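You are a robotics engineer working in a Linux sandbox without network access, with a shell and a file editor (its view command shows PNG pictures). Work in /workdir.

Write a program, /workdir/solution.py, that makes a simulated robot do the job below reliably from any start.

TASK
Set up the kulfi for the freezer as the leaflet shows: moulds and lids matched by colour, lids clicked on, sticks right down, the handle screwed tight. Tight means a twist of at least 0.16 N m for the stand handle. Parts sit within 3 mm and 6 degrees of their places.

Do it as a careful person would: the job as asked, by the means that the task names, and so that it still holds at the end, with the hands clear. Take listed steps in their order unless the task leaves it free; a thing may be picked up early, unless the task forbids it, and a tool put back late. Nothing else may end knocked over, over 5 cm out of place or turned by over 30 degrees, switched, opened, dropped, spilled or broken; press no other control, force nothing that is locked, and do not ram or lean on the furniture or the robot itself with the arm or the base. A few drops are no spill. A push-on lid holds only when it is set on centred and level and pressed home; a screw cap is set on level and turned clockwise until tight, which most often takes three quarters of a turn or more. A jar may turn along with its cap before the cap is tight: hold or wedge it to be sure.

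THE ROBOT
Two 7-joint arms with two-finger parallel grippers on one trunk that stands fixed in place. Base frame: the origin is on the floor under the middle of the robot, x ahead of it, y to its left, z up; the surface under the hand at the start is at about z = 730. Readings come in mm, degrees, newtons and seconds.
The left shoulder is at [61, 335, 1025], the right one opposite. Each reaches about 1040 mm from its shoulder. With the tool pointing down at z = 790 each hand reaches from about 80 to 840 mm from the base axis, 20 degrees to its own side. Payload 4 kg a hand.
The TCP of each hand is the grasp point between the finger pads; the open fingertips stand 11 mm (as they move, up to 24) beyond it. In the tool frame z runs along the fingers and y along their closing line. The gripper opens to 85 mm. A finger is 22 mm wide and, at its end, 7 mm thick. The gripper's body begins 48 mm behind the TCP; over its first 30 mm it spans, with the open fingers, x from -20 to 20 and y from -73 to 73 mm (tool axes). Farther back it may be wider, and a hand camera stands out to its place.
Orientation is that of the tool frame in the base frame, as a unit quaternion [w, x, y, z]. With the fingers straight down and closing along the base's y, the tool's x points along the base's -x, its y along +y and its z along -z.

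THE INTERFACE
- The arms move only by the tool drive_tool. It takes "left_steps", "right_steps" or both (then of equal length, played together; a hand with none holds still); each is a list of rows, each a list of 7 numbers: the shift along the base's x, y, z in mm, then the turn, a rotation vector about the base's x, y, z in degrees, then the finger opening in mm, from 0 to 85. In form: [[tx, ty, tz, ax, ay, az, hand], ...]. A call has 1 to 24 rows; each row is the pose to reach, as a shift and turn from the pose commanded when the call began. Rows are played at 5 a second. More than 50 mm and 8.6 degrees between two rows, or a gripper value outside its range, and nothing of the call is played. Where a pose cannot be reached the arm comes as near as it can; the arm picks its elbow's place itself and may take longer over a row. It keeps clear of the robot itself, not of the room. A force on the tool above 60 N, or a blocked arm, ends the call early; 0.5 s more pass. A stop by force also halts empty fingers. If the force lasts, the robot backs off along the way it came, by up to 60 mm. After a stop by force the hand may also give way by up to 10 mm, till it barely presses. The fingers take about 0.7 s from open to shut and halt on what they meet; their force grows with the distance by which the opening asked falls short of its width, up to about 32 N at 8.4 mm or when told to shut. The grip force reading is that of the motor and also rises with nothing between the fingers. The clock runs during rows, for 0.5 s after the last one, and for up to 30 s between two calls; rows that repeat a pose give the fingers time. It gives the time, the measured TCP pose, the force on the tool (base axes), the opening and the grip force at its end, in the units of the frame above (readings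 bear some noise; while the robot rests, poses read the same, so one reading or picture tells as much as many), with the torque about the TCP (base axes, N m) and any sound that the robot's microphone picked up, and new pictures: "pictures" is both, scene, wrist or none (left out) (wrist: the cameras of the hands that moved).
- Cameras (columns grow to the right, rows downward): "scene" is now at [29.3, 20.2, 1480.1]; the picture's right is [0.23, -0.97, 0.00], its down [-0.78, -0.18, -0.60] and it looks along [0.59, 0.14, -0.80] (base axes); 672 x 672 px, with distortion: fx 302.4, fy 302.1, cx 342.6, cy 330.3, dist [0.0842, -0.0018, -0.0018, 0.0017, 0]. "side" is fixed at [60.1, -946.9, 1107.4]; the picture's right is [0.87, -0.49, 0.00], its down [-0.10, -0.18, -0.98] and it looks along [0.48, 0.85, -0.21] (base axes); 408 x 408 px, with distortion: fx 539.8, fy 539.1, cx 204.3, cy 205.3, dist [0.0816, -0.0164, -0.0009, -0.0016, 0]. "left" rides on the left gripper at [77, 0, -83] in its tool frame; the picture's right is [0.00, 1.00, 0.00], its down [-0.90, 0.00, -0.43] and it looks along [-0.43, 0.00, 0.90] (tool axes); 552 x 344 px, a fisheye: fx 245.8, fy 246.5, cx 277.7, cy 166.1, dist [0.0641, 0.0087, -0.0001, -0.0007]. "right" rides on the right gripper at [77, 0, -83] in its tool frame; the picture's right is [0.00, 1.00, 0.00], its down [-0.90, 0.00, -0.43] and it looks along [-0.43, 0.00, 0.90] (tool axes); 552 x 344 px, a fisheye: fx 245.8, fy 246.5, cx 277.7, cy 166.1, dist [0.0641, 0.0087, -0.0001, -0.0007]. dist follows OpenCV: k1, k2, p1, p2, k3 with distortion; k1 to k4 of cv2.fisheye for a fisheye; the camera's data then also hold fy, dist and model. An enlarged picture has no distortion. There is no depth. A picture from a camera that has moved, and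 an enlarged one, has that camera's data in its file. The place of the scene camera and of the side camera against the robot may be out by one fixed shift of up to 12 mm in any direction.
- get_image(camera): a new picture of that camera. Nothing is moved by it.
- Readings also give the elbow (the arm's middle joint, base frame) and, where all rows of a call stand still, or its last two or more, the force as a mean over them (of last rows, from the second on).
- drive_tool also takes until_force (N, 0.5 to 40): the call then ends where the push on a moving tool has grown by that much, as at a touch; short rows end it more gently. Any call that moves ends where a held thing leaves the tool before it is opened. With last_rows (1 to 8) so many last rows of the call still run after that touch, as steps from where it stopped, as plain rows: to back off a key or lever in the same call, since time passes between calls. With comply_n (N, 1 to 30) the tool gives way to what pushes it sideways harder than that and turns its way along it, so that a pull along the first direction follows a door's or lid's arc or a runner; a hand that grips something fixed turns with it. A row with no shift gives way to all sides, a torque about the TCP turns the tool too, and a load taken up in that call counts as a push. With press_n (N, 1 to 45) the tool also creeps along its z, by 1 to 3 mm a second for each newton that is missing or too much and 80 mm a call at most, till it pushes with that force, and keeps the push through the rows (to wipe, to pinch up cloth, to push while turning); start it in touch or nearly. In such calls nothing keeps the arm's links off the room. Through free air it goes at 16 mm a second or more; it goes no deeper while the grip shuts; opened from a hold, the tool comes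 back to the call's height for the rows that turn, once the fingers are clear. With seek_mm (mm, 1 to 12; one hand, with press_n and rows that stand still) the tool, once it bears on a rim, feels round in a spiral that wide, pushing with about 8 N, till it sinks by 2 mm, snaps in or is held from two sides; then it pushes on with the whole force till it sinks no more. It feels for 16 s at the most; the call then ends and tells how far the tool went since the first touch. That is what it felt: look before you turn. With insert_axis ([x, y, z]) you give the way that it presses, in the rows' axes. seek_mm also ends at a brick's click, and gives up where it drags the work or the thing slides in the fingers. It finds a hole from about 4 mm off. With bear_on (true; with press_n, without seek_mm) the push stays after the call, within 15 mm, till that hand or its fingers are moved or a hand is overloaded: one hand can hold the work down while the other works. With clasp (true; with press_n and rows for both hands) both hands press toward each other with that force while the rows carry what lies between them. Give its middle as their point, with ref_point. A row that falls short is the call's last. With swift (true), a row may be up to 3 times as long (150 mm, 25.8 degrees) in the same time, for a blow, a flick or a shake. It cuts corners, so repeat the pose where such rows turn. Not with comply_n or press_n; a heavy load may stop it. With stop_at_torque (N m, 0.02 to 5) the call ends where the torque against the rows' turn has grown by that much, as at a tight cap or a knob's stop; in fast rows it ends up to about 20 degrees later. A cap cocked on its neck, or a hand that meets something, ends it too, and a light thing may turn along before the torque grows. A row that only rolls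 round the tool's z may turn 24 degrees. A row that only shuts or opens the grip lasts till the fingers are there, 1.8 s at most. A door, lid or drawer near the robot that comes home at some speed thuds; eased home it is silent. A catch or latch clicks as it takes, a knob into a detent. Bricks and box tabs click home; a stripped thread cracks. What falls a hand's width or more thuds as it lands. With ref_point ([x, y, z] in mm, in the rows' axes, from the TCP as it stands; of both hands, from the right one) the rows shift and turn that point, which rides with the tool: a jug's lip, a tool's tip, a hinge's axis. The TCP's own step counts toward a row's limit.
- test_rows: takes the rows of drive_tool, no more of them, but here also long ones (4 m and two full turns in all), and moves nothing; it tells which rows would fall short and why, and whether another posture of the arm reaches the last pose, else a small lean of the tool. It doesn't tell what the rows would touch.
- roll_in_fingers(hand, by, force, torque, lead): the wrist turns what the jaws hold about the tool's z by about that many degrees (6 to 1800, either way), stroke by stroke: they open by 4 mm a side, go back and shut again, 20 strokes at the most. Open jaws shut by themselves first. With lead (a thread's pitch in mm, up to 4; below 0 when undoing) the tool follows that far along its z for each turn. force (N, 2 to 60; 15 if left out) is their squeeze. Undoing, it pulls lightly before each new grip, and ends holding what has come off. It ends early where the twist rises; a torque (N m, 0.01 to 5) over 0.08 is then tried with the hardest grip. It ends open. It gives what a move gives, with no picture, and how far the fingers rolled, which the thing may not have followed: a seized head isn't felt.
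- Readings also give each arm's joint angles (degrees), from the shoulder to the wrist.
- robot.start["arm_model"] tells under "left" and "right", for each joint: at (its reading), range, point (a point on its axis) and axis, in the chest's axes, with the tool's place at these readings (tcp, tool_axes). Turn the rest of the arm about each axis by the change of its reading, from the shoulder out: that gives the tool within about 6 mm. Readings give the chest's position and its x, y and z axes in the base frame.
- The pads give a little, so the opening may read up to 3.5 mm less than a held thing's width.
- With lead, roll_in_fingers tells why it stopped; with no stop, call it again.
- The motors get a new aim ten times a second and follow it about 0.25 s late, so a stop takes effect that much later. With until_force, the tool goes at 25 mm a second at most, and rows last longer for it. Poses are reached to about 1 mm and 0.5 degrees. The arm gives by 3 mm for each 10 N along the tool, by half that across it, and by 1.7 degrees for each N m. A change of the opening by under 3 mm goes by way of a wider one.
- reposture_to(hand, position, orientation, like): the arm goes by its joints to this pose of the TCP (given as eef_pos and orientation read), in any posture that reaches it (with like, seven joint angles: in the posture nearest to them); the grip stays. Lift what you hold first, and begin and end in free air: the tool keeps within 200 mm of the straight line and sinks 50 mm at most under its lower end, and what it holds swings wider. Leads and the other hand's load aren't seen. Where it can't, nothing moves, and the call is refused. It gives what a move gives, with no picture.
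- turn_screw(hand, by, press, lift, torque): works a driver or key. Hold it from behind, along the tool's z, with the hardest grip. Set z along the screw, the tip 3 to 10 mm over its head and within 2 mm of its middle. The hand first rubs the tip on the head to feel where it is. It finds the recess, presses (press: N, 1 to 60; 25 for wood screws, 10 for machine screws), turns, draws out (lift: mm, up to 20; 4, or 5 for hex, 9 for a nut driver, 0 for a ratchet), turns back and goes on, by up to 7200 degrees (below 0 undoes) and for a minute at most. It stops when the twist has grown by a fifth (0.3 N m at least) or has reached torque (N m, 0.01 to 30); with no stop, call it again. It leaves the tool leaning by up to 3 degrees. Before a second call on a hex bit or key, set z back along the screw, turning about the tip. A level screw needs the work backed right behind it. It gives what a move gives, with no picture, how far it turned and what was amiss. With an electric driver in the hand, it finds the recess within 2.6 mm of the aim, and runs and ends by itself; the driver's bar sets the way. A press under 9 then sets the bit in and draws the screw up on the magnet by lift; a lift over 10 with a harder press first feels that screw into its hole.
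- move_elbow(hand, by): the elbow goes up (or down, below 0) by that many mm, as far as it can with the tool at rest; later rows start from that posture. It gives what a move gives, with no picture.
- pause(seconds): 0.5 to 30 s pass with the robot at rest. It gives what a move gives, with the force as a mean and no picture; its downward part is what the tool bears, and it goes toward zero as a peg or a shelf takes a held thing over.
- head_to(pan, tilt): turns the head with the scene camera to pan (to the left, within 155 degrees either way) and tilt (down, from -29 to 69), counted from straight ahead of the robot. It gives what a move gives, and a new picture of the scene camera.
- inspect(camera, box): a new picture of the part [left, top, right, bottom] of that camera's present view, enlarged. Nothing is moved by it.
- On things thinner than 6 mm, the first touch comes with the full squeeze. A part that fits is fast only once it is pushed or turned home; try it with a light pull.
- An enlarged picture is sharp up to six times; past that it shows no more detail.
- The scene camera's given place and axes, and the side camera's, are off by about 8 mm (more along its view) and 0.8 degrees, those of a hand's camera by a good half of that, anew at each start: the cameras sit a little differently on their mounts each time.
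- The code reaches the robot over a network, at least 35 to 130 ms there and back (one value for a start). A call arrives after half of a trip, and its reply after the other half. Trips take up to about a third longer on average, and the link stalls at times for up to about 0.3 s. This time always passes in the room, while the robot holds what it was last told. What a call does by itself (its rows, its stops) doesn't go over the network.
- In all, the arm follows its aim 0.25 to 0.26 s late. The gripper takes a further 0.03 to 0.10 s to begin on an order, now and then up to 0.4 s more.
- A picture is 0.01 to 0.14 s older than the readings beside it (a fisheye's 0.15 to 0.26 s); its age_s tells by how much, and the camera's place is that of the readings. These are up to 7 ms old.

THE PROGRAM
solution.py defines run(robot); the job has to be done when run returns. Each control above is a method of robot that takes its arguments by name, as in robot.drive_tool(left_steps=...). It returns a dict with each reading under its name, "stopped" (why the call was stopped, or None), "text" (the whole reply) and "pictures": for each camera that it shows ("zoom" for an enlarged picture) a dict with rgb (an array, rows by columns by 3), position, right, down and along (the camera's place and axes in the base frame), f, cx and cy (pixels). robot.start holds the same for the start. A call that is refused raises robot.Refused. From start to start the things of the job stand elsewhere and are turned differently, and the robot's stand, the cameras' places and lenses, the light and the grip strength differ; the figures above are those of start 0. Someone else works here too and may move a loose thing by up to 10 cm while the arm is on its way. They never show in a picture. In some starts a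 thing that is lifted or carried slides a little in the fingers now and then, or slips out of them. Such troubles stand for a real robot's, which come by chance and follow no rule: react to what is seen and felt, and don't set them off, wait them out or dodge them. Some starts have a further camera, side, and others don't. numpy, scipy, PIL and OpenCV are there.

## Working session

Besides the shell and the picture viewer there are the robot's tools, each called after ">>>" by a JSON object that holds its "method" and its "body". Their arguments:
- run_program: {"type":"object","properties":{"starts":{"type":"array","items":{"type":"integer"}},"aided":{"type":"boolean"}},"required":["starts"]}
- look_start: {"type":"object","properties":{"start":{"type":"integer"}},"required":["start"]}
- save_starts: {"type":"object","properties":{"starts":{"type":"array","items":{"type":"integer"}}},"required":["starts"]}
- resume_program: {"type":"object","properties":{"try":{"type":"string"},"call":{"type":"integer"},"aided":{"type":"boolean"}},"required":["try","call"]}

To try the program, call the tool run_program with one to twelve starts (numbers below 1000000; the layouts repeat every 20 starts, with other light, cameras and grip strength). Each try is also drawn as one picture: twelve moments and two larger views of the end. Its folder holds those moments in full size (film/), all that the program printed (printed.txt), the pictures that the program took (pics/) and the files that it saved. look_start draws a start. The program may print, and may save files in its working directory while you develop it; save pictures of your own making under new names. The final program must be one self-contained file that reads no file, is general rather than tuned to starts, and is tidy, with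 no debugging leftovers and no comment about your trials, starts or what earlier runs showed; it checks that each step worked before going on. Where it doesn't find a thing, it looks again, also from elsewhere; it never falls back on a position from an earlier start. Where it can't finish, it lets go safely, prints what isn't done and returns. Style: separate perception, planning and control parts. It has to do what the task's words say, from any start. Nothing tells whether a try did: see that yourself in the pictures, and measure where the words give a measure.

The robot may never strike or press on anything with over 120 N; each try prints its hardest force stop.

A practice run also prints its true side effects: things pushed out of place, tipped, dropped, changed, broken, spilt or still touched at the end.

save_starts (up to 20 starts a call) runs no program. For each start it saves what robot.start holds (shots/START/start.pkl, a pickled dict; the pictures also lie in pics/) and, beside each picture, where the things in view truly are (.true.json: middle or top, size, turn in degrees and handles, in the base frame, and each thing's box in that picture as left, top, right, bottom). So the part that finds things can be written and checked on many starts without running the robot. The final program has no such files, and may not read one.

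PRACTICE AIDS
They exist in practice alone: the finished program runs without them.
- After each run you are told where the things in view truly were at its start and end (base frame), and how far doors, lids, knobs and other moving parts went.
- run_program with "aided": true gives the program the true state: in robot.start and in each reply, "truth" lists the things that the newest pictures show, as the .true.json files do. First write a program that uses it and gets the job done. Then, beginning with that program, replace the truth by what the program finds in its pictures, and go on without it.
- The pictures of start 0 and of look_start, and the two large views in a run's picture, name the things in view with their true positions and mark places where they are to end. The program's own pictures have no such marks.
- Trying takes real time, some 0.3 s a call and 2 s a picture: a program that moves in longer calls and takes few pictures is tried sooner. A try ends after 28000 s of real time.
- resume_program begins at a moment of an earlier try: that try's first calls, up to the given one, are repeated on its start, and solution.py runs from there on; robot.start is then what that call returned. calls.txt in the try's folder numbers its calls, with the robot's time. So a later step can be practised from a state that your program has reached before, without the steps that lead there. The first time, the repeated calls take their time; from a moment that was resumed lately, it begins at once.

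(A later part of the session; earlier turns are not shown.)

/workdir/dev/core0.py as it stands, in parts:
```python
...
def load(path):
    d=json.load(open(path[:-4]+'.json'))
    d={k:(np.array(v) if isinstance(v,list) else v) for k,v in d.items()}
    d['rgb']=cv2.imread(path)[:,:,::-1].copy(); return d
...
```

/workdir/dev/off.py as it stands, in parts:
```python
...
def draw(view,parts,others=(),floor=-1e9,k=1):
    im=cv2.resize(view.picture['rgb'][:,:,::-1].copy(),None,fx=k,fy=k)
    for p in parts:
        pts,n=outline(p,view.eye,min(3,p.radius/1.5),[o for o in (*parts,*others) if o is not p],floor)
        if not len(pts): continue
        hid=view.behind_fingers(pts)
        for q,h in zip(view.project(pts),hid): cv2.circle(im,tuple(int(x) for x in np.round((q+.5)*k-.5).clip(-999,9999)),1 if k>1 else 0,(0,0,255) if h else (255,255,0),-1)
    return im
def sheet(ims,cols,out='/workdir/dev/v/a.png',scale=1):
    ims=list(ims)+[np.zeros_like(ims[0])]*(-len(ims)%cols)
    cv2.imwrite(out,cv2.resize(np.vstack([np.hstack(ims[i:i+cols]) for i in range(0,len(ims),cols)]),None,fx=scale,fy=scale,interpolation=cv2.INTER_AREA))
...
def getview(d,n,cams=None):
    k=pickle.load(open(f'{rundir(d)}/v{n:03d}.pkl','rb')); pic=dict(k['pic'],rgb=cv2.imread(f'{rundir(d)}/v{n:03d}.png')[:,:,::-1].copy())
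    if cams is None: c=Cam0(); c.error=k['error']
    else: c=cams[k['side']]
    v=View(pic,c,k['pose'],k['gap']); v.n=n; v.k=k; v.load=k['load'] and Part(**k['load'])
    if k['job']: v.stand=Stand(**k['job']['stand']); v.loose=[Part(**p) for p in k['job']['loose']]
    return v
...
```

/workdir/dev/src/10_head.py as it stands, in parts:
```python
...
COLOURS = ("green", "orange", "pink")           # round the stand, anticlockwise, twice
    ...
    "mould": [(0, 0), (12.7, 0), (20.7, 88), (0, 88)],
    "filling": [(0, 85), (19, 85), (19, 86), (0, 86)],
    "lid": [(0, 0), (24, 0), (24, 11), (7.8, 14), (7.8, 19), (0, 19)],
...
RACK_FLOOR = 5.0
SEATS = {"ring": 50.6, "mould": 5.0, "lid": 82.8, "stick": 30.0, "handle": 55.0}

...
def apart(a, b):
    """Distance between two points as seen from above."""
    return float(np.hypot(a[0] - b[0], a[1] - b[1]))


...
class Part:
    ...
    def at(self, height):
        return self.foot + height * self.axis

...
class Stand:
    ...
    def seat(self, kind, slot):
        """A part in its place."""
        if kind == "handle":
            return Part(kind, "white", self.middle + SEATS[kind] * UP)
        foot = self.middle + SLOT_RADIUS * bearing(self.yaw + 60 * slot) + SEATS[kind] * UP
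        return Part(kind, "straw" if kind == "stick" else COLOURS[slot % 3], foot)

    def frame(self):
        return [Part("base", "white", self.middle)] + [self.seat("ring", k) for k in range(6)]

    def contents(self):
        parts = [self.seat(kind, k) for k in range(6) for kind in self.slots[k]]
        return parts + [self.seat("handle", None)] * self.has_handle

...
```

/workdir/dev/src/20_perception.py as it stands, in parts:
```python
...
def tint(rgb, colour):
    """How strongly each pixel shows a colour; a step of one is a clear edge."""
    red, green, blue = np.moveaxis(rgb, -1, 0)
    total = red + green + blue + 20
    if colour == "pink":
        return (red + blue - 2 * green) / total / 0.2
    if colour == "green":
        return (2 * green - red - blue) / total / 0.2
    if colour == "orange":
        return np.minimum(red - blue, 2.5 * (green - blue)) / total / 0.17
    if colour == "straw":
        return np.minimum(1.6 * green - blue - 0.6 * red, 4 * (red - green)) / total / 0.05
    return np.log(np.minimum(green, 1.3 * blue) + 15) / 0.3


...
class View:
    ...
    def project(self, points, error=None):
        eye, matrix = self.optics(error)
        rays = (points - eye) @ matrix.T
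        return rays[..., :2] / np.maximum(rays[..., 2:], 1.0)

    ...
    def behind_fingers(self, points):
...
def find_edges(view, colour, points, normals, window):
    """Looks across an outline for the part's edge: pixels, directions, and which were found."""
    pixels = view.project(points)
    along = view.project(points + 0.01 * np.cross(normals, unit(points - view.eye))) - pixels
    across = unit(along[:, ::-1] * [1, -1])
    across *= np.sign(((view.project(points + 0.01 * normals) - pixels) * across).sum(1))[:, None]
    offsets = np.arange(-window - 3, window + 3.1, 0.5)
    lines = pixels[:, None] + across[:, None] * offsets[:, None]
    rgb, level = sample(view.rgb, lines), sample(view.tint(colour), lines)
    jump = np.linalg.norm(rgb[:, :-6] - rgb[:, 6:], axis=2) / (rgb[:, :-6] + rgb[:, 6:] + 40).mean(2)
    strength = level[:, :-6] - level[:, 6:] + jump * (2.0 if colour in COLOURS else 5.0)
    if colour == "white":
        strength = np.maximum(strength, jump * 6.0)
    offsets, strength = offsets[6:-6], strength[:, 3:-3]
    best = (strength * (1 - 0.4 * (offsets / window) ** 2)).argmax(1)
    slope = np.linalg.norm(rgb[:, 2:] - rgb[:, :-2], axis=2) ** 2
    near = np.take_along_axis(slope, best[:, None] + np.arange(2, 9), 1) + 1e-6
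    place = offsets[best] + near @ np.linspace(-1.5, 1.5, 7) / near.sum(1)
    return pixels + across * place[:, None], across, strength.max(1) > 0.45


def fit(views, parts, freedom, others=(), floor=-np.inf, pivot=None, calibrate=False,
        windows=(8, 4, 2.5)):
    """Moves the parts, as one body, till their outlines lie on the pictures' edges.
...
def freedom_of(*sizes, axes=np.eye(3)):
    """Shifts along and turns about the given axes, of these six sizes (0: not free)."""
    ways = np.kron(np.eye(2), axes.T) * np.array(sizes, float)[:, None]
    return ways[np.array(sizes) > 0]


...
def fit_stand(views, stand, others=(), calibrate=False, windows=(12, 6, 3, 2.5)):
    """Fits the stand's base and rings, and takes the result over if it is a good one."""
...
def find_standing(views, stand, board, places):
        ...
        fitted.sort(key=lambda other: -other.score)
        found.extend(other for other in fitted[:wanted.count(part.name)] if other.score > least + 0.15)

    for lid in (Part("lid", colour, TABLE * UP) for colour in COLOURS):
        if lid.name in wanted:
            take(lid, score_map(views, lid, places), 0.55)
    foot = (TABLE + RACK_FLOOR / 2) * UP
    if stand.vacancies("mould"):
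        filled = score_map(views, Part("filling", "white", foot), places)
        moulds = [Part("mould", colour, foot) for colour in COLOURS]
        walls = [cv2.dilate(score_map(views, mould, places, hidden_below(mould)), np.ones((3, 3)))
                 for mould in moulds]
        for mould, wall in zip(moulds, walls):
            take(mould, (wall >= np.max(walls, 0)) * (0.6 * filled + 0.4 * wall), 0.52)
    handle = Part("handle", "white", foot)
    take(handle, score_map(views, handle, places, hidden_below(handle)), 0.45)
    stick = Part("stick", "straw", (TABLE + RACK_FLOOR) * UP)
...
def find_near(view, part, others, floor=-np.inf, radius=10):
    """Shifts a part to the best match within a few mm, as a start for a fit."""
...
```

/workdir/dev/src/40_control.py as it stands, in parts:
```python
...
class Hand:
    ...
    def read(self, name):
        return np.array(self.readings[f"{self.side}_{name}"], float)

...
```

View /workdir/dev/v/a.png

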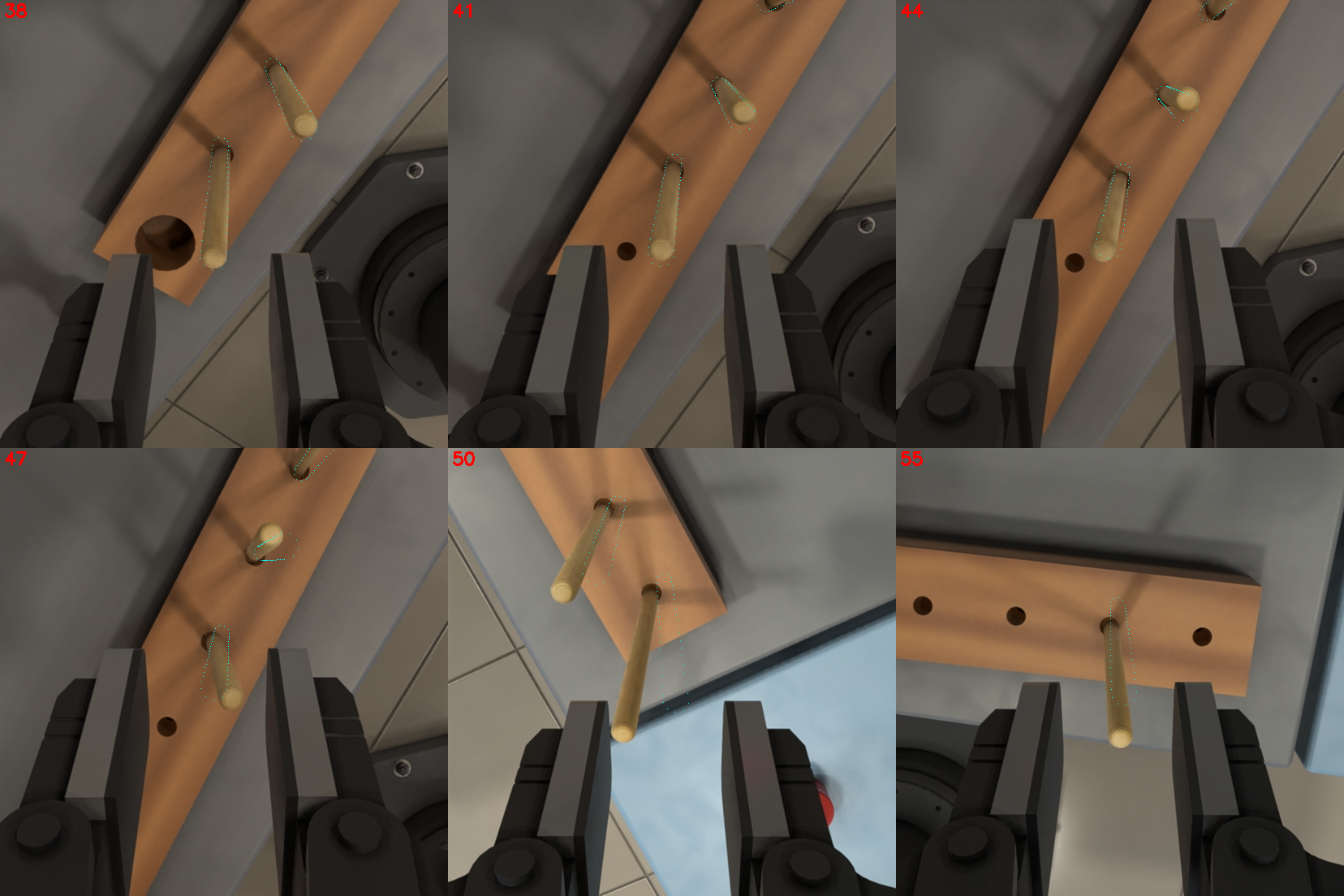

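```bash
cd /workdir/dev; cat > t7.py <<'E'
exec(open('off.py').read())
ims=[]
for r,n in (('023_start23*',61),('023_start24*',59),('023_start24*',61),('023_start24*',64),('023_start26*',34),('023_start23*',30)):
    v=getview(r,n); im=draw(v,[v.load])
    cv2.putText(im,r[4:]+str(n),(5,20),0,.7,(0,0,255),2); ims.append(cv2.resize(im,(560,560)))
sheet(ims,3)
E
python3 t7.py; grep -A40 ">> pick .* handle" ../runs/023_start24*/log.txt | cut -c1-200 | head -60
```

```text
 483.3 >> pick left handle(589.9,216.0,731.1 t1.1 s0.78) [587.6 218.6 851.6 -12.7  15.    0. ]
 486.0  drive l 10  -> [587.4 219.4 897.8 -12.9  14.9   0.1] miss [ 0.2 -0.8 -0.8] gap 48.1 F [ 0.  -1.4  0.6] Tz 0.02 elb [ 282  352 1382]
 486.0 LOOK 58
 486.0    fit [58] handle(590.1,215.0,731.5 t1.6 s0.84) moved [-0.8 -0.   0.5] axis [0.7 1.4]
 488.5  drive l 6 {'until_force': 6} -> [587.2 217.6 851.3 -12.9  14.9   0.1] miss [1.1 0.8 0.8] gap 48.1 F [ 0.2 -0.1 -0.4] Tz -0.01 elb [ 303  338 1367]
 489.5  drive l 1  -> [587.6 217.6 851.8 -12.4  14.9   0.1] miss [0.4 0.6 0. ] gap 31.6 F [0.5 0.1 0.6] Tz -0.01 elb [ 306  336 1365]
 489.5 << pick 
 489.5 >> put_in left  [729.9 189.7 905.6 -12.2  15.    0. ]
 489.5 >> sight left  [729.9 189.7 905.6 -12.2  15.    0. ]
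 491.4  drive l 7  -> [607.8 216.4 939.3 -11.9  15.1   0.1] miss [-0.6 -0.   1. ] gap 31.6 F [-0.1  0.3 -0.6] Tz 0.0 elb [ 280  347 1382]
 491.4 LOOK 59
 491.4    HELD 59 handle(568.7,225.8,814.3 t18.9 s0.72) foot off (tool) [-43.3  -0.9  -6.9] turn [  0.1 -18.5   0. ]
 491.4    fit [59] base(733.6,189.0,730.0 t0.0 s0.95) moved [ 0.7 -0.1  0. ] [0.95 0.95 1.   0.98 0.9  1.   0.86] 
 494.8  drive l 8  -> [608.2 216.  951.4 -12.3  34.2   0. ] miss [ 0.6 -0.7 -0.2] gap 31.6 F [-0.6 -0.5 -0.7] Tz 0.0 elb [ 217  336 1415]
 494.8 LOOK 60
 494.8    HELD 60 handle(611.2,216.5,820.4 t0.1 s0.56) foot off (tool) [ 0.2 -0.1 -0.2] turn [-0.  -0.1 -0. ]
 494.8    fit [60] base(733.5,189.0,730.0 t0.0 s0.84) moved [-0.2  0.   0. ] [0.84 0.97 0.66 0.98 0.93 1.   0.91] 
 494.8 << sight 
 494.8 >> insert left handle(733.5,189.0,785.0 t0.0 s0.00) [729.9 189.7 905.6 -12.2  15.    0. ]
 499.1  drive l 11  -> [729.9 189.5 946.3 -12.3  34.1   0. ] miss [ 0.6 -0.9  0.7] gap 31.6 F [ 0.1 -0.2 -0.4] Tz -0.03 elb [ 310  331 1364]
 500.3  drive l 3 {'until_force': 4} -> [731.1 188.9 940.  -12.3  34.3   0.1] miss [-0.6 -0.3 -7. ] gap 31.6 F [-0.4 -0.5  0.1] Tz -0.01 elb [ 315  330 1360] stopped in row 3 (left hand): the force on
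 501.5  drive l 14 {'until_force': 4} -> [730.8 189.4 939.7 -12.3  34.1   0. ] miss [  0.3  -0.5 -32.7] gap 31.6 F [-0.8 -0.1  0.6] Tz 0.0 elb [ 315  330 1360] stopped in row 3 (left hand): the force 
 501.5 << insert 
 501.5 >> sight left  [729.9 189.7 905.6 -12.2  15.    0. ]
 503.9  drive l 9  -> [608.2 215.5 953.1 -12.3  34.2   0. ] miss [ 0.2 -0.4 -2.1] gap 31.6 F [-0.1  0.9 -0.6] Tz 0.0 elb [ 218  338 1415]
 503.9 LOOK 61
 503.9    HELD 61 handle(610.7,215.9,821.7 t0.3 s0.53) foot off (tool) [-0.7  0.2  0.1] turn [-0.1 -0.3 -0.1]
 503.9    fit [61] base(733.7,189.1,730.0 t0.0 s0.84) moved [0.2 0.1 0. ] [0.84 1.   0.68 1.   0.91 1.   0.93] 
 503.9 << sight 
 503.9 >> insert left handle(733.7,189.1,785.0 t0.0 s0.00) [729.9 189.7 905.6 -12.2  15.    0. ]
 508.3  drive l 11  -> [730.4 185.9 946.9 -12.5  34.5   0.3] miss [0.2 2.8 0.5] gap 31.6 F [-0.2 -0.1 -0.3] Tz 0.02 elb [ 309  326 1363]
 509.6  drive l 3 {'until_force': 4} -> [730.  187.6 939.9 -12.5  34.5   0.3] miss [ 0.6  1.1 -6.5] gap 31.6 F [-0.8 -0.9  1.1] Tz 0.01 elb [ 309  331 1362] stopped in row 3 (left hand): the force on 
 510.7  drive l 14 {'until_force': 4} -> [729.7 187.8 939.7 -12.5  34.5   0.3] miss [  0.3  -0.2 -32.3] gap 31.6 F [-0.8 -0.3  0.5] Tz 0.01 elb [ 309  331 1362] stopped in row 3 (left hand): the force
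 510.7 << insert 
 510.7 >> sight left  [729.9 189.7 905.6 -12.2  15.    0. ]
 513.1  drive l 9  -> [608.7 214.9 950.1 -11.9  34.3  -0.1] miss [-0.3  0.3  1.3] gap 31.6 F [-0.1 -0.2 -1.8] Tz -0.02 elb [ 220  332 1413]
 513.1 LOOK 62
 513.1    HELD 62 handle(611.5,214.8,818.5 t0.3 s0.45) foot off (tool) [0.1 0.2 0.2] turn [-0.1  0.  -0.1]
 513.1    fit [62] base(733.7,188.9,730.0 t0.0 s0.85) moved [ 0.1 -0.2  0. ] [0.85 0.97 0.67 0.98 0.88 1.   0.93] 
 513.1 << sight 
 513.1 >> insert left handle(733.7,188.9,785.0 t0.0 s0.00) [729.9 189.7 905.6 -12.2  15.    0. ]
```

View /workdir/dev/v/a.png

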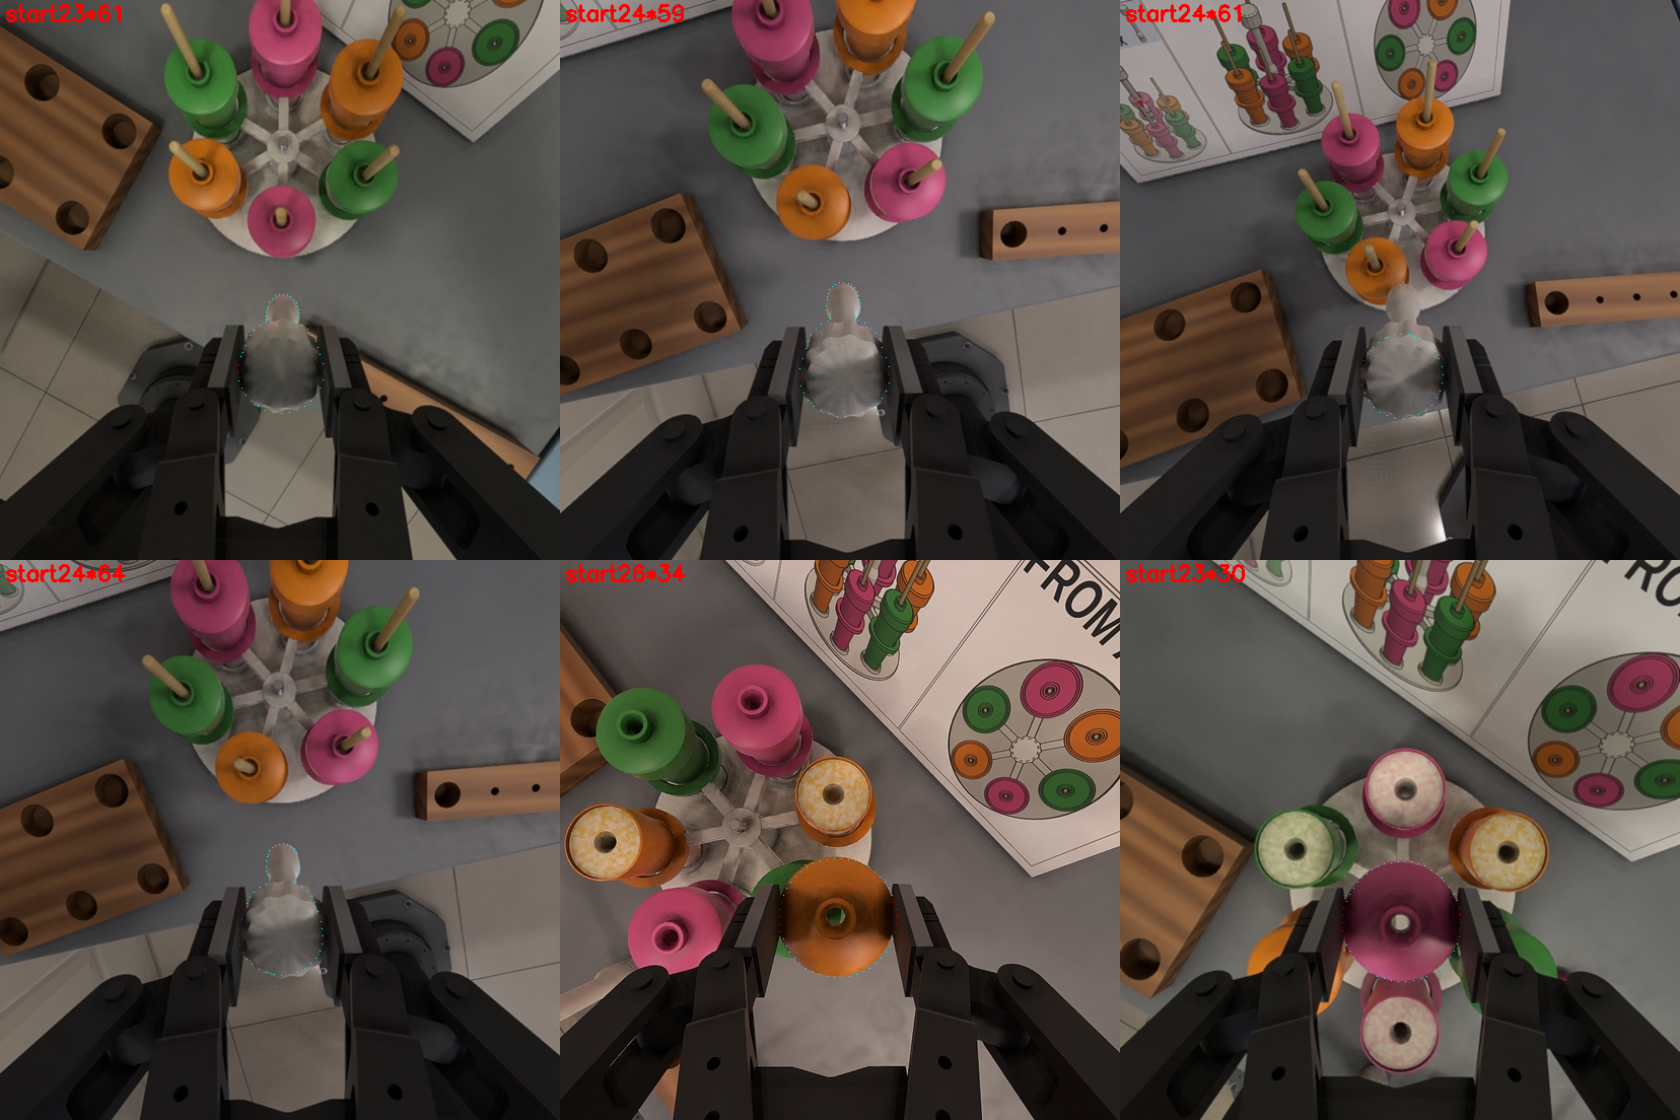

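```bash
cd /workdir/dev; cat > t8.py <<'E'
exec(open('off.py').read())
import re,os
for d in sorted(glob.glob('/workdir/runs/02[23]_*')):
    r=os.path.basename(d); L=open(d+'/log.txt').read().split('\n')
    for i,l in enumerate(L):
        m=re.search(r'fit \[(\d+)\] (\w+) (mould|lid)\(([-\d.]+),([-\d.]+),([-\d.]+) t[\d.]+ s([\d.]+)',l)
        if not m or 'HELD' not in L[i-1]: continue
        n=int(m[1]); v=getview(r,n); old=np.array([float(m[4]),float(m[5])])
        st=v.stand
        if m[3]=='mould': fit_stand([v],st,[v.load])
        slot=int(np.argmin([apart(st.seat('mould',k).foot,old) for k in range(6)]))
        sc=[*st.frame(),*st.contents(),*v.loose,v.load]
        mould=st.seat('mould',slot)
        if m[3]=='mould':
            mark=replace(mould,kind='filling',colour='white'); others=[p for p in sc if apart(p.foot,mould.foot)>1]
        else:
            mark=st.seat('lid',slot); others=[p for p in sc if p.kind!='lid' or apart(p.foot,mould.foot)>1]
        g=find_near(v,mark,others,radius=5)
        f=fit([v],[g],freedom_of(3,3,0.5,0,0,0),others,windows=(6,4,2.5))[0]
        f2=fit([v],[g],freedom_of(3,3,8,0,0,0),others,windows=(6,4,2.5))[0]
        print(r,n,m[2],m[3],'old',old-mould.foot[:2],m[7],'new',f.foot-mark.foot,round(f.score,2),'free z',f2.foot-mark.foot,round(f2.score,2))
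E
python3 t8.py
```

```text
023_start23 26 orange mould old [-0.4  -0.91] 1.00 new [-0.1  -0.57 -0.  ] 0.64 free z [-0.15 -0.51 -0.56] 0.64
023_start23 28 green mould old [-0.41 -0.65] 1.00 new [-0.41 -0.28  0.  ] 0.52 free z [-0.41 -0.25  0.26] 0.52
023_start23 30 pink mould old [-4.24 -2.45] 0.58 new [ 0.25 -0.93  0.01] 1.0 free z [ 0.15 -0.99  0.41] 1.0
023_start23 31 pink mould old [ 0.63 -0.82] 0.65 new [ 1.04 -0.61  0.05] 1.0 free z [ 0.78 -0.72  0.87] 1.0
023_start23 33 pink mould old [-0.85  0.43] 0.99 new [-0.53  0.14  0.01] 0.64 free z [-0.39  0.29  1.49] 0.64
023_start23 35 orange mould old [-2.86 -4.2 ] 0.59 new [-0.74  0.35  0.03] 0.97 free z [-1.06  0.08  1.5 ] 1.0
023_start23 37 green mould old [-1.83  0.08] 0.70 new [-1.06  0.45  0.09] 1.0 free z [-1.29  0.38  0.68] 1.0
023_start23 40 green lid old [-1.08  0.98] 0.71 new [-0.95  0.89 -0.32] 0.97 free z [-1.07  0.94 -0.74] 0.97
023_start23 43 orange lid old [-0.64 -0.26] 0.82 new [-0.5 -0.3 -0.4] 0.97 free z [-0.62 -0.24 -0.95] 0.97
023_start23 46 pink lid old [ 2.16 -0.58] 0.48 new [-0.24 -0.6  -0.23] 0.98 free z [-0.32 -0.57 -0.59] 1.0
023_start23 49 orange lid old [ 1.01 -0.56] 0.57 new [-0.6   0.16 -0.29] 0.82 free z [-0.68  0.21 -0.8 ] 0.83
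023_start23 52 pink lid old [0.07 0.5 ] 0.71 new [ 0.21  0.56 -0.38] 0.95 free z [-0.01  0.47 -1.19] 0.97
023_start23 54 pink lid old [0.01 0.23] 0.65 new [ 0.09  0.25 -0.21] 0.97 free z [-0.    0.2  -0.51] 0.97
023_start23 57 green lid old [-0.51 -0.83] 0.86 new [-0.32 -0.72 -0.43] 0.97 free z [-0.5 -0.8 -1.2] 0.97
023_start23 59 green lid old [-0.44 -0.94] 0.75 new [-0.25 -0.85 -0.42] 0.97 free z [-0.47 -0.94 -1.24] 0.98
023_start24 26 pink mould old [-1.17  0.21] 1.00 new [-0.84  0.51  0.  ] 0.48 free z [-0.82  0.52  0.17] 0.44
023_start24 28 pink mould old [-0.55 -0.46] 0.57 new [ 0.09 -0.41  0.01] 1.0 free z [-0.13 -0.48  0.97] 1.0
023_start24 30 orange mould old [0.02 0.26] 1.00 new [ 0.02  0.78 -0.  ] 0.8 free z [-0.01  0.8  -0.21] 0.8
023_start24 32 green mould old [-1.2 -0.4] 0.77 new [-0.12 -0.5   0.  ] 1.0 free z [-0.17 -0.48  0.12] 1.0
023_start24 34 orange mould old [0.83 0.74] 0.74 new [ 1.31  0.47 -0.03] 1.0 free z [ 1.4   0.35 -0.42] 1.0
023_start24 36 green mould old [-0.82  0.53] 0.82 new [-0.1   1.09  0.03] 0.96 free z [-0.35  0.94  0.57] 0.89
023_start24 39 orange lid old [-1.46  0.61] 0.72 new [-1.29  0.55 -0.36] 0.98 free z [-1.44  0.58 -0.86] 1.0
023_start24 42 pink lid old [ 3.43 -1.34] 0.42 new [-0.85 -0.19 -0.28] 0.97 free z [-0.94 -0.16 -0.61] 0.97
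023_start24 45 pink lid old [-1.18 -0.23] 0.68 new [-1.03 -0.3  -0.19] 0.97 free z [-1.11 -0.28 -0.43] 0.95
023_start24 48 green lid old [-0.66 -0.44] 0.70 new [-0.44 -0.4  -0.32] 0.95 free z [-0.58 -0.39 -0.77] 0.97
023_start24 51 green lid old [-0.73 -0.02] 0.85 new [-0.59 -0.05 -0.36] 0.97 free z [-0.71 -0.02 -0.88] 0.95
023_start24 54 pink lid old [ 1.56 -0.09] 0.49 new [-0.31 -0.25 -0.23] 0.88 free z [-0.34 -0.25 -0.5 ] 0.91
023_start24 57 orange lid old [ 0.58 -0.12] 1.00 new [ 0.57 -0.15 -0.33] 1.0 free z [ 0.59 -0.15 -0.69] 1.0
023_start26 26 pink mould old [-0.14  0.82] 1.00 new [0.21 1.12 0.01] 0.8 free z [0.09 1.05 0.89] 0.8
023_start26 28 pink mould old [-1.93  0.48] 0.84 new [0. 0. 0.] 0.0 free z [0. 0. 0.] 0.0
023_start26 30 green mould old [-0.94  0.28] 0.69 new [-0.11  0.13 -0.01] 1.0 free z [-0.03  0.13 -0.22] 1.0
023_start26 32 green mould old [-1.46 -0.49] 0.58 new [-0.69 -0.06  0.02] 1.0 free z [-0.99 -0.14  0.97] 1.0
023_start26 34 orange mould old [-4.09 -6.73] 0.62 new [-0.25  0.85  0.06] 1.0 free z [-0.45  0.57  0.98] 0.96
023_start26 35 orange mould old [-4.38 -6.63] 0.63 new [0.13 0.59 0.15] 0.96 free z [-0.17  0.2   1.37] 0.96
023_start26 36 orange mould old [ 0.58 -0.18] 0.98 new [0.3 0.2 0. ] 0.56 free z [ 0.3   0.2  -0.01] 0.56
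```

```bash
cd /workdir/dev; python3 - <<'E'
import re
p='src/10_head.py'; s=open(p).read()
s=s.replace('"filling": [(0, 85), (19, 85), (19, 86), (0, 86)],','"filling": [(0, 88), (19, 88), (19, 88.2), (0, 88.2)],')
s=s.replace('"lid": 82.8,','"lid": 82.6,')
open(p,'w').write(s)
p='src/20_perception.py'; s=open(p).read()
s=s.replace('Part("filling", "white", foot)','Part("filling", "cream", foot)')
s=s.replace('    if colour == "white":\n        strength = np.max','    if colour in ("white", "cream"):\n        strength = np.max')
open(p,'w').write(s)
E
cat > t8.py <<'E'
exec(open('off.py').read())
import re,os
for d in sorted(glob.glob('/workdir/runs/02[23]_*')):
    r=os.path.basename(d); L=open(d+'/log.txt').read().split('\n')
    for i,l in enumerate(L):
        m=re.search(r'fit \[(\d+)\] (\w+) (mould)\(([-\d.]+),([-\d.]+),([-\d.]+) t[\d.]+ s([\d.]+)',l)
        if not m or 'HELD' not in L[i-1]: continue
        n=int(m[1]); v=getview(r,n); old=np.array([float(m[4]),float(m[5])])
        st=v.stand
        if m[3]=='mould': fit_stand([v],st,[v.load])
        slot=int(np.argmin([apart(st.seat('mould',k).foot,old) for k in range(6)]))
        sc=[*st.frame(),*st.contents(),*v.loose,v.load]
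        mould=st.seat('mould',slot)
        mark=replace(mould,kind='filling',colour='cream'); others=sc
        g=find_near(v,mark,others,radius=5)
        f=fit([v],[g],freedom_of(3,3,0.5,0,0,0),others,windows=(6,4,2.5))[0]
        f2=fit([v],[g],freedom_of(3,3,8,0,0,0),others,windows=(6,4,2.5))[0]
        print(r,n,m[2],m[3],'old',old-mould.foot[:2],m[7],'new',f.foot-mark.foot,round(f.score,2),'free z',f2.foot-mark.foot,round(f2.score,2))
E
python3 t8.py; cat t6.py
```

```text
023_start23 26 orange mould old [-0.4  -0.91] 1.00 new [-0.25 -0.69 -0.66] 0.99 free z [ 0. -1.  0.] 0.0
023_start23 28 green mould old [-0.41 -0.65] 1.00 new [-0.39 -0.25 -0.48] 1.0 free z [-0.38 -0.23 -1.09] 1.0
023_start23 30 pink mould old [-4.24 -2.45] 0.58 new [-0.31 -1.18 -0.13] 0.72 free z [-1.8  -1.83  5.33] 0.9
023_start23 31 pink mould old [ 0.63 -0.82] 0.65 new [ 0.32 -0.97  0.01] 0.66 free z [-1.4  -2.06  5.89] 0.87
023_start23 33 pink mould old [-0.85  0.43] 0.99 new [-0.55  0.18 -0.5 ] 1.0 free z [-0.52  0.16 -1.22] 1.0
023_start23 35 orange mould old [-2.86 -4.2 ] 0.59 new [-1.14 -0.32  0.12] 0.78 free z [-1.97 -0.97  3.67] 0.87
023_start23 37 green mould old [-1.83  0.08] 0.70 new [-1.71  0.19 -0.25] 0.89 free z [-4.48 -0.9   6.39] 0.71
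023_start24 26 pink mould old [-1.17  0.21] 1.00 new [-0.68  0.25 -0.65] 0.94 free z [-1.  0.  0.] 0.0
023_start24 28 pink mould old [-0.55 -0.46] 0.57 new [-0.25 -0.22 -0.47] 0.94 free z [0. 0. 0.] 0.0
023_start24 30 orange mould old [0.02 0.26] 1.00 new [ 0.12  0.69 -0.8 ] 1.0 free z [1. 0. 0.] 0.0
023_start24 32 green mould old [-1.2 -0.4] 0.77 new [-0.82 -0.32 -0.31] 1.0 free z [-0.58 -0.34 -1.17] 1.0
023_start24 34 orange mould old [0.83 0.73] 0.74 new [ 1.    1.1  -0.27] 0.87 free z [-0.83  2.91  6.3 ] 0.82
023_start24 36 green mould old [-0.82  0.52] 0.82 new [-0.93  0.64 -0.25] 0.86 free z [-0.6   0.83 -1.15] 0.9
023_start26 26 pink mould old [-0.14  0.82] 1.00 new [-0.01  1.15 -0.57] 0.9 free z [ 0.05  1.24 -1.58] 1.0
023_start26 28 pink mould old [-1.93  0.48] 0.84 new [-0.89  0.24 -0.24] 0.99 free z [-0.86  0.18 -0.91] 0.99
023_start26 30 green mould old [-0.94  0.28] 0.69 new [-0.73  0.36 -0.35] 0.99 free z [0. 0. 0.] 0.0
023_start26 32 green mould old [-1.46 -0.49] 0.58 new [-1.26 -0.09 -0.29] 0.94 free z [-1.04 -0.   -1.32] 0.96
023_start26 34 orange mould old [-4.09 -6.73] 0.62 new [-0.68  0.22 -0.08] 0.81 free z [-2.2 -2.   6.6] 0.8
023_start26 35 orange mould old [-4.38 -6.63] 0.63 new [-0.33 -0.04 -0.08] 0.77 free z [-1.85 -2.23  6.29] 0.72
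023_start26 36 orange mould old [ 0.58 -0.18] 0.98 new [ 0.12  0.28 -0.23] 1.0 free z [ 0.12  0.29 -0.44] 1.0
exec(open('off.py').read())
rng=np.random.default_rng(0)
for d in ('019_start1','019_start2','022_start16','022_start9'):
  for n in range(10,70):
    try: v=getview(d,n)
    except Exception: continue
    if v.load and v.load.kind!='stick' and v.picture['f']<400 and v.load.kind=='lid':
        ax=tool_axes(v.pose); H=GRIPS[v.load.kind].height
        pr=squared_up(v.load,v.pose,H); g=pr.at(H); oth=[*v.stand.frame(),*v.stand.contents(),*v.loose]
        t=time.time(); r=find_held(v,pr,g,oth); t=time.time()-t
        out=[]
        for k in range(3):
            sh=ax@[rng.uniform(-8,8),0,rng.uniform(-8,8)]; q=r.moved(sh,turn_by(rng.uniform(-12,12)*ax[:,1]),g)
            q=find_held(v,q,q.at(H),oth); out.append('%.1f/%.1f/%.2f'%(np.linalg.norm(q.foot-r.foot),np.degrees(np.linalg.norm(q.axis-r.axis)),q.score))
        print(d,n,r.name,'%.2f'%r.score,(r.foot-pr.foot)@ax,out,'%.1f'%t)
```

```bash
cd /workdir/dev; sed -i 's/"filling": .*/"filling": [(0, 86), (19, 86), (19, 86.8), (0, 86.8)],/' src/10_head.py; sed -i 's/others=sc$/others=[p for p in sc if apart(p.foot,mould.foot)>1]/' t8.py; python3 t8.py
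```

```text
023_start23 26 orange mould old [-0.4  -0.91] 1.00 new [-0.2  -0.65 -0.18] 0.99 free z [-0.18 -0.62 -0.58] 0.99
023_start23 28 green mould old [-0.41 -0.65] 1.00 new [-0.38 -0.22  0.13] 1.0 free z [-0.38 -0.23  0.3 ] 1.0
023_start23 30 pink mould old [-4.24 -2.45] 0.58 new [-0.04 -1.06  0.12] 0.76 free z [-1.81 -1.79  6.71] 0.89
023_start23 31 pink mould old [ 0.63 -0.82] 0.65 new [ 0.77 -0.67  0.  ] 0.8 free z [-1.38 -2.04  7.2 ] 0.87
023_start23 33 pink mould old [-0.85  0.43] 0.99 new [-0.51  0.16  0.08] 1.0 free z [-0.52  0.16  0.19] 1.0
023_start23 35 orange mould old [-2.86 -4.2 ] 0.59 new [-0.82  0.06  0.05] 0.86 free z [-1.97 -0.92  4.91] 0.86
023_start23 37 green mould old [-1.83  0.08] 0.70 new [-1.35  0.38  0.  ] 0.91 free z [-1.36  0.37  0.05] 0.9
023_start24 26 pink mould old [-1.17  0.21] 1.00 new [-0.63  0.29 -0.1 ] 1.0 free z [-0.62  0.3  -0.3 ] 1.0
023_start24 28 pink mould old [-0.55 -0.46] 0.57 new [-0.12 -0.19 -0.11] 1.0 free z [-0.09 -0.18 -0.45] 1.0
023_start24 30 orange mould old [0.02 0.26] 1.00 new [ 0.14  0.69 -0.15] 1.0 free z [ 0.15  0.71 -0.38] 1.0
023_start24 32 green mould old [-1.2 -0.4] 0.77 new [-0.46 -0.36 -0.02] 0.99 free z [-0.46 -0.37 -0.04] 0.99
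023_start24 34 orange mould old [0.83 0.73] 0.74 new [ 1.15  0.78 -0.04] 0.89 free z [-0.81  2.87  7.57] 0.84
023_start24 36 green mould old [-0.82  0.52] 0.82 new [-0.44  0.89 -0.03] 0.9 free z [-0.38  0.92 -0.18] 0.9
023_start26 26 pink mould old [-0.14  0.82] 1.00 new [ 0.05  1.25 -0.11] 1.0 free z [ 0.06  1.26 -0.28] 1.0
023_start26 28 pink mould old [-1.93  0.48] 0.84 new [-0.83  0.17  0.13] 0.99 free z [-0.86  0.18  0.48] 0.99
023_start26 30 green mould old [-0.94  0.28] 0.69 new [-0.44  0.34 -0.04] 1.0 free z [-0.42  0.33 -0.12] 1.0
023_start26 32 green mould old [-1.46 -0.49] 0.58 new [-1.01  0.01 -0.01] 0.96 free z [-0.99  0.01 -0.06] 0.92
023_start26 34 orange mould old [-4.09 -6.73] 0.62 new [-1.99 -1.47  0.25] 0.61 free z [-2.18 -1.98  7.92] 0.8
023_start26 35 orange mould old [-4.38 -6.63] 0.63 new [-0.1   0.27  0.21] 0.87 free z [-0.21  0.15  0.71] 0.86
023_start26 36 orange mould old [ 0.58 -0.18] 0.98 new [0.13 0.3  0.45] 1.0 free z [0.12 0.29 0.97] 1.0
```

```bash
cd /workdir/dev; python3 - <<'E'
p='src/20_perception.py'; s=open(p).read()
s=s.replace('Part("filling", "cream", foot)','Part("filling", "white", foot)')
s=s.replace('    if colour in ("white", "cream"):\n        strength = np.max','    if colour == "white":\n        strength = np.max')
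s=s.replace('jump * (2.0 if colour in COLOURS else 5.0)','jump * (5.0 if colour in ("white", "straw") else 2.0)')
s=s.replace('''    return np.log(np.minimum(green, 1.3 * blue) + 15) / 0.3''','''    if colour == "cream":
        return np.log(rgb.min(-1) + 15) / 0.4
    return np.log(np.minimum(green, 1.3 * blue) + 15) / 0.3''')
open(p,'w').write(s)
E
python3 t8.py
```

```text
023_start23 26 orange mould old [-0.4  -0.91] 1.00 new [-0.2  -0.65 -0.18] 0.99 free z [-0.19 -0.63 -0.5 ] 0.99
023_start23 28 green mould old [-0.41 -0.65] 1.00 new [-0.37 -0.23  0.14] 1.0 free z [-0.38 -0.23  0.3 ] 1.0
023_start23 30 pink mould old [-4.24 -2.45] 0.58 new [-0.06 -1.06  0.14] 0.72 free z [-1.8  -1.81  6.72] 0.9
023_start23 31 pink mould old [ 0.63 -0.82] 0.65 new [ 0.75 -0.7   0.07] 0.73 free z [-1.38 -2.05  7.2 ] 0.87
023_start23 33 pink mould old [-0.85  0.43] 0.99 new [-0.51  0.17  0.09] 1.0 free z [-0.52  0.17  0.22] 1.0
023_start23 35 orange mould old [-2.86 -4.2 ] 0.59 new [-0.82  0.07  0.05] 0.89 free z [-1.92 -0.95  4.89] 0.86
023_start23 37 green mould old [-1.83  0.08] 0.70 new [-1.36  0.37  0.02] 0.9 free z [-4.46 -0.88  7.75] 0.71
023_start24 26 pink mould old [-1.17  0.21] 1.00 new [-0.64  0.29 -0.09] 0.99 free z [-0.63  0.3  -0.26] 1.0
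023_start24 28 pink mould old [-0.55 -0.46] 0.57 new [-0.14 -0.17 -0.09] 0.99 free z [-0.1  -0.18 -0.37] 1.0
023_start24 30 orange mould old [0.02 0.26] 1.00 new [ 0.14  0.69 -0.15] 1.0 free z [ 0.14  0.7  -0.35] 1.0
023_start24 32 green mould old [-1.2 -0.4] 0.77 new [-0.46 -0.37 -0.02] 0.99 free z [-0.45 -0.37 -0.06] 1.0
023_start24 34 orange mould old [0.83 0.73] 0.74 new [ 1.17  0.78 -0.05] 0.94 free z [-0.8   2.87  7.57] 0.82
023_start24 36 green mould old [-0.82  0.52] 0.82 new [-0.43  0.9  -0.04] 0.9 free z [-0.39  0.92 -0.17] 0.9
023_start26 26 pink mould old [-0.14  0.82] 1.00 new [ 0.04  1.25 -0.1 ] 1.0 free z [ 0.06  1.26 -0.26] 1.0
023_start26 28 pink mould old [-1.93  0.48] 0.84 new [-0.84  0.2   0.17] 0.99 free z [-0.87  0.2   0.6 ] 0.99
023_start26 30 green mould old [-0.94  0.28] 0.69 new [-0.44  0.34 -0.03] 1.0 free z [-0.42  0.34 -0.12] 1.0
023_start26 32 green mould old [-1.46 -0.49] 0.58 new [-1.    0.01 -0.02] 0.95 free z [-1.    0.01 -0.04] 0.95
023_start26 34 orange mould old [-4.09 -6.73] 0.62 new [-1.98 -1.47  0.25] 0.61 free z [-2.18 -1.97  7.91] 0.81
023_start26 35 orange mould old [-4.38 -6.63] 0.63 new [-0.11  0.28  0.22] 0.87 free z [-0.21  0.16  0.71] 0.86
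023_start26 36 orange mould old [ 0.58 -0.18] 0.98 new [0.13 0.3  0.46] 1.0 free z [0.12 0.29 0.97] 1.0
```

```bash
cd /workdir/dev; cat > t7.py <<'E'
exec(open('off.py').read())
ims=[]
for r,n,xy in (('023_start26*',34,None),('023_start23*',30,None),('023_start23*',35,None)):
    v=getview(r,n); st=v.stand; fit_stand([v],st,[v.load])
    for k in range(6):
        m=st.seat('mould',k)
        if m.colour==v.load.colour and 'lid' not in st.slots[k] and not v.behind_fingers(m.at(88)[None])[0]:
            f=replace(m,kind='filling',colour='cream'); im=draw(v,[f],[v.load],k=4)
            c=(v.project(m.at(88))*4).astype(int); im=cv2.copyMakeBorder(im,300,300,300,300,0); ims.append(im[c[1]+50:c[1]+550,c[0]+50:c[0]+550])
sheet(ims,3)
E
python3 t7.py
```

```text
(no output)
```

View /workdir/dev/v/a.png

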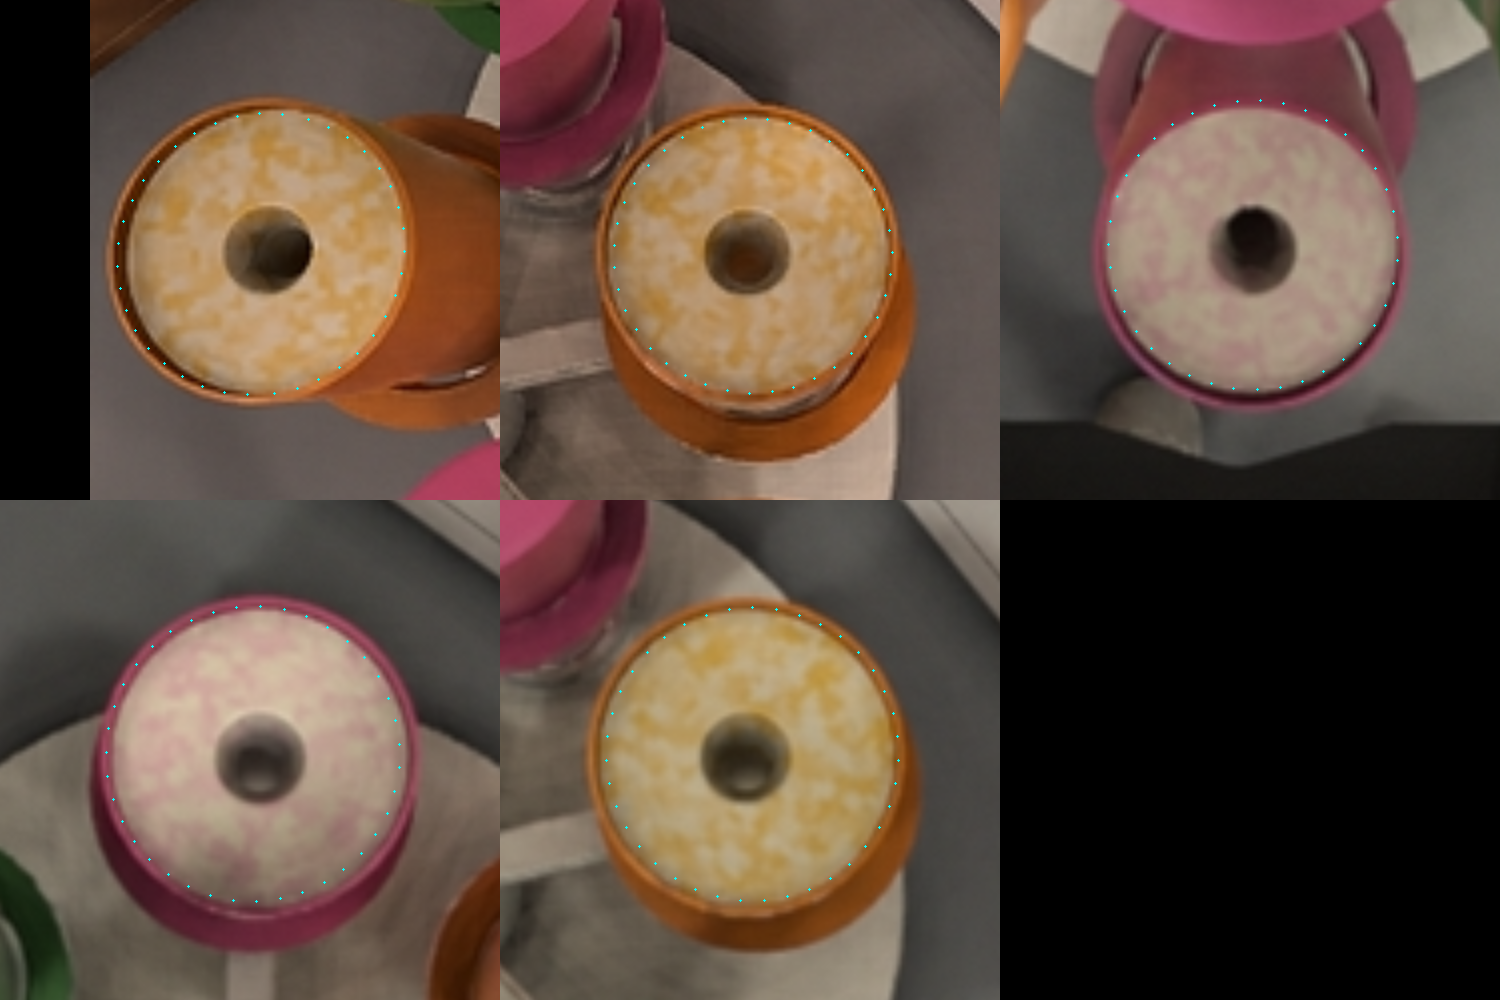

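```bash
cd /workdir/dev; sed -i 's/"filling": .*/"filling": [(5.9, 86), (19, 86), (19, 86.8), (5.9, 86.8)],/' src/10_head.py; sed -i 's/windows=(6,4,2.5)/windows=(2.5,2)/' t8.py; python3 - <<'E'
p='src/20_perception.py'; s=open(p).read()
s=s.replace('''    if colour == "cream":
        return np.log(rgb.min(-1) + 15) / 0.4
''','')
s=s.replace('jump * (5.0 if colour in ("white", "straw") else 2.0)','jump * (2.0 if colour in COLOURS else 5.0)')
open(p,'w').write(s)
E
python3 t8.py
```

```text
023_start23 26 orange mould old [-0.4  -0.91] 1.00 new [-0.2  -0.66 -0.24] 0.99 free z [-0.19 -0.64 -0.57] 0.99
023_start23 28 green mould old [-0.41 -0.65] 1.00 new [-0.37 -0.25  0.14] 1.0 free z [-0.37 -0.26  0.27] 1.0
023_start23 30 pink mould old [-4.24 -2.45] 0.58 new [-0.03 -1.03  0.04] 0.88 free z [-1.71 -1.82  6.63] 0.83
023_start23 31 pink mould old [ 0.63 -0.82] 0.65 new [ 0.84 -0.67 -0.16] 0.94 free z [ 0.76 -0.71  0.03] 0.86
023_start23 33 pink mould old [-0.85  0.43] 0.99 new [-0.53  0.12  0.08] 0.99 free z [-0.53  0.13  0.15] 0.99
023_start23 35 orange mould old [-2.86 -4.2 ] 0.59 new [-0.83  0.19 -0.09] 0.94 free z [-1.07 -0.11  1.16] 0.84
023_start23 37 green mould old [-1.83  0.08] 0.70 new [-1.3   0.35 -0.03] 0.94 free z [-1.28  0.36 -0.09] 0.94
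023_start24 26 pink mould old [-1.17  0.21] 1.00 new [-0.64  0.22 -0.08] 0.95 free z [-0.63  0.22 -0.11] 0.95
023_start24 28 pink mould old [-0.55 -0.46] 0.57 new [-0.13 -0.37 -0.05] 0.95 free z [-0.12 -0.35 -0.13] 0.97
023_start24 30 orange mould old [0.02 0.26] 1.00 new [ 0.12  0.68 -0.23] 0.98 free z [ 0.12  0.69 -0.44] 0.98
023_start24 32 green mould old [-1.2 -0.4] 0.77 new [-0.46 -0.46 -0.  ] 0.99 free z [-0.46 -0.46  0.01] 0.99
023_start24 34 orange mould old [0.83 0.73] 0.74 new [ 1.16  0.68 -0.11] 0.95 free z [ 1.2   0.63 -0.36] 0.95
023_start24 36 green mould old [-0.82  0.52] 0.82 new [-0.39  0.87 -0.07] 0.91 free z [-0.33  0.9  -0.23] 0.91
023_start26 26 pink mould old [-0.14  0.82] 1.00 new [0.03 1.14 0.03] 0.98 free z [0.03 1.14 0.06] 0.96
023_start26 28 pink mould old [-1.93  0.48] 0.84 new [-0.83  0.08  0.14] 0.95 free z [-0.85  0.08  0.37] 0.95
023_start26 30 green mould old [-0.94  0.28] 0.69 new [-0.46  0.21  0.01] 1.0 free z [-0.46  0.21  0.02] 1.0
023_start26 32 green mould old [-1.46 -0.49] 0.58 new [-0.99 -0.09  0.04] 0.99 free z [-1.01 -0.1   0.13] 0.98
023_start26 34 orange mould old [-4.09 -6.73] 0.62 new [-0.49  0.56  0.16] 0.97 free z [-0.54  0.47  0.54] 0.95
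023_start26 35 orange mould old [-4.38 -6.63] 0.63 new [-0.11  0.3   0.23] 0.95 free z [-0.19  0.22  0.59] 0.93
023_start26 36 orange mould old [ 0.58 -0.18] 0.98 new [0.09 0.32 0.54] 1.0 free z [0.09 0.31 0.96] 1.0
```

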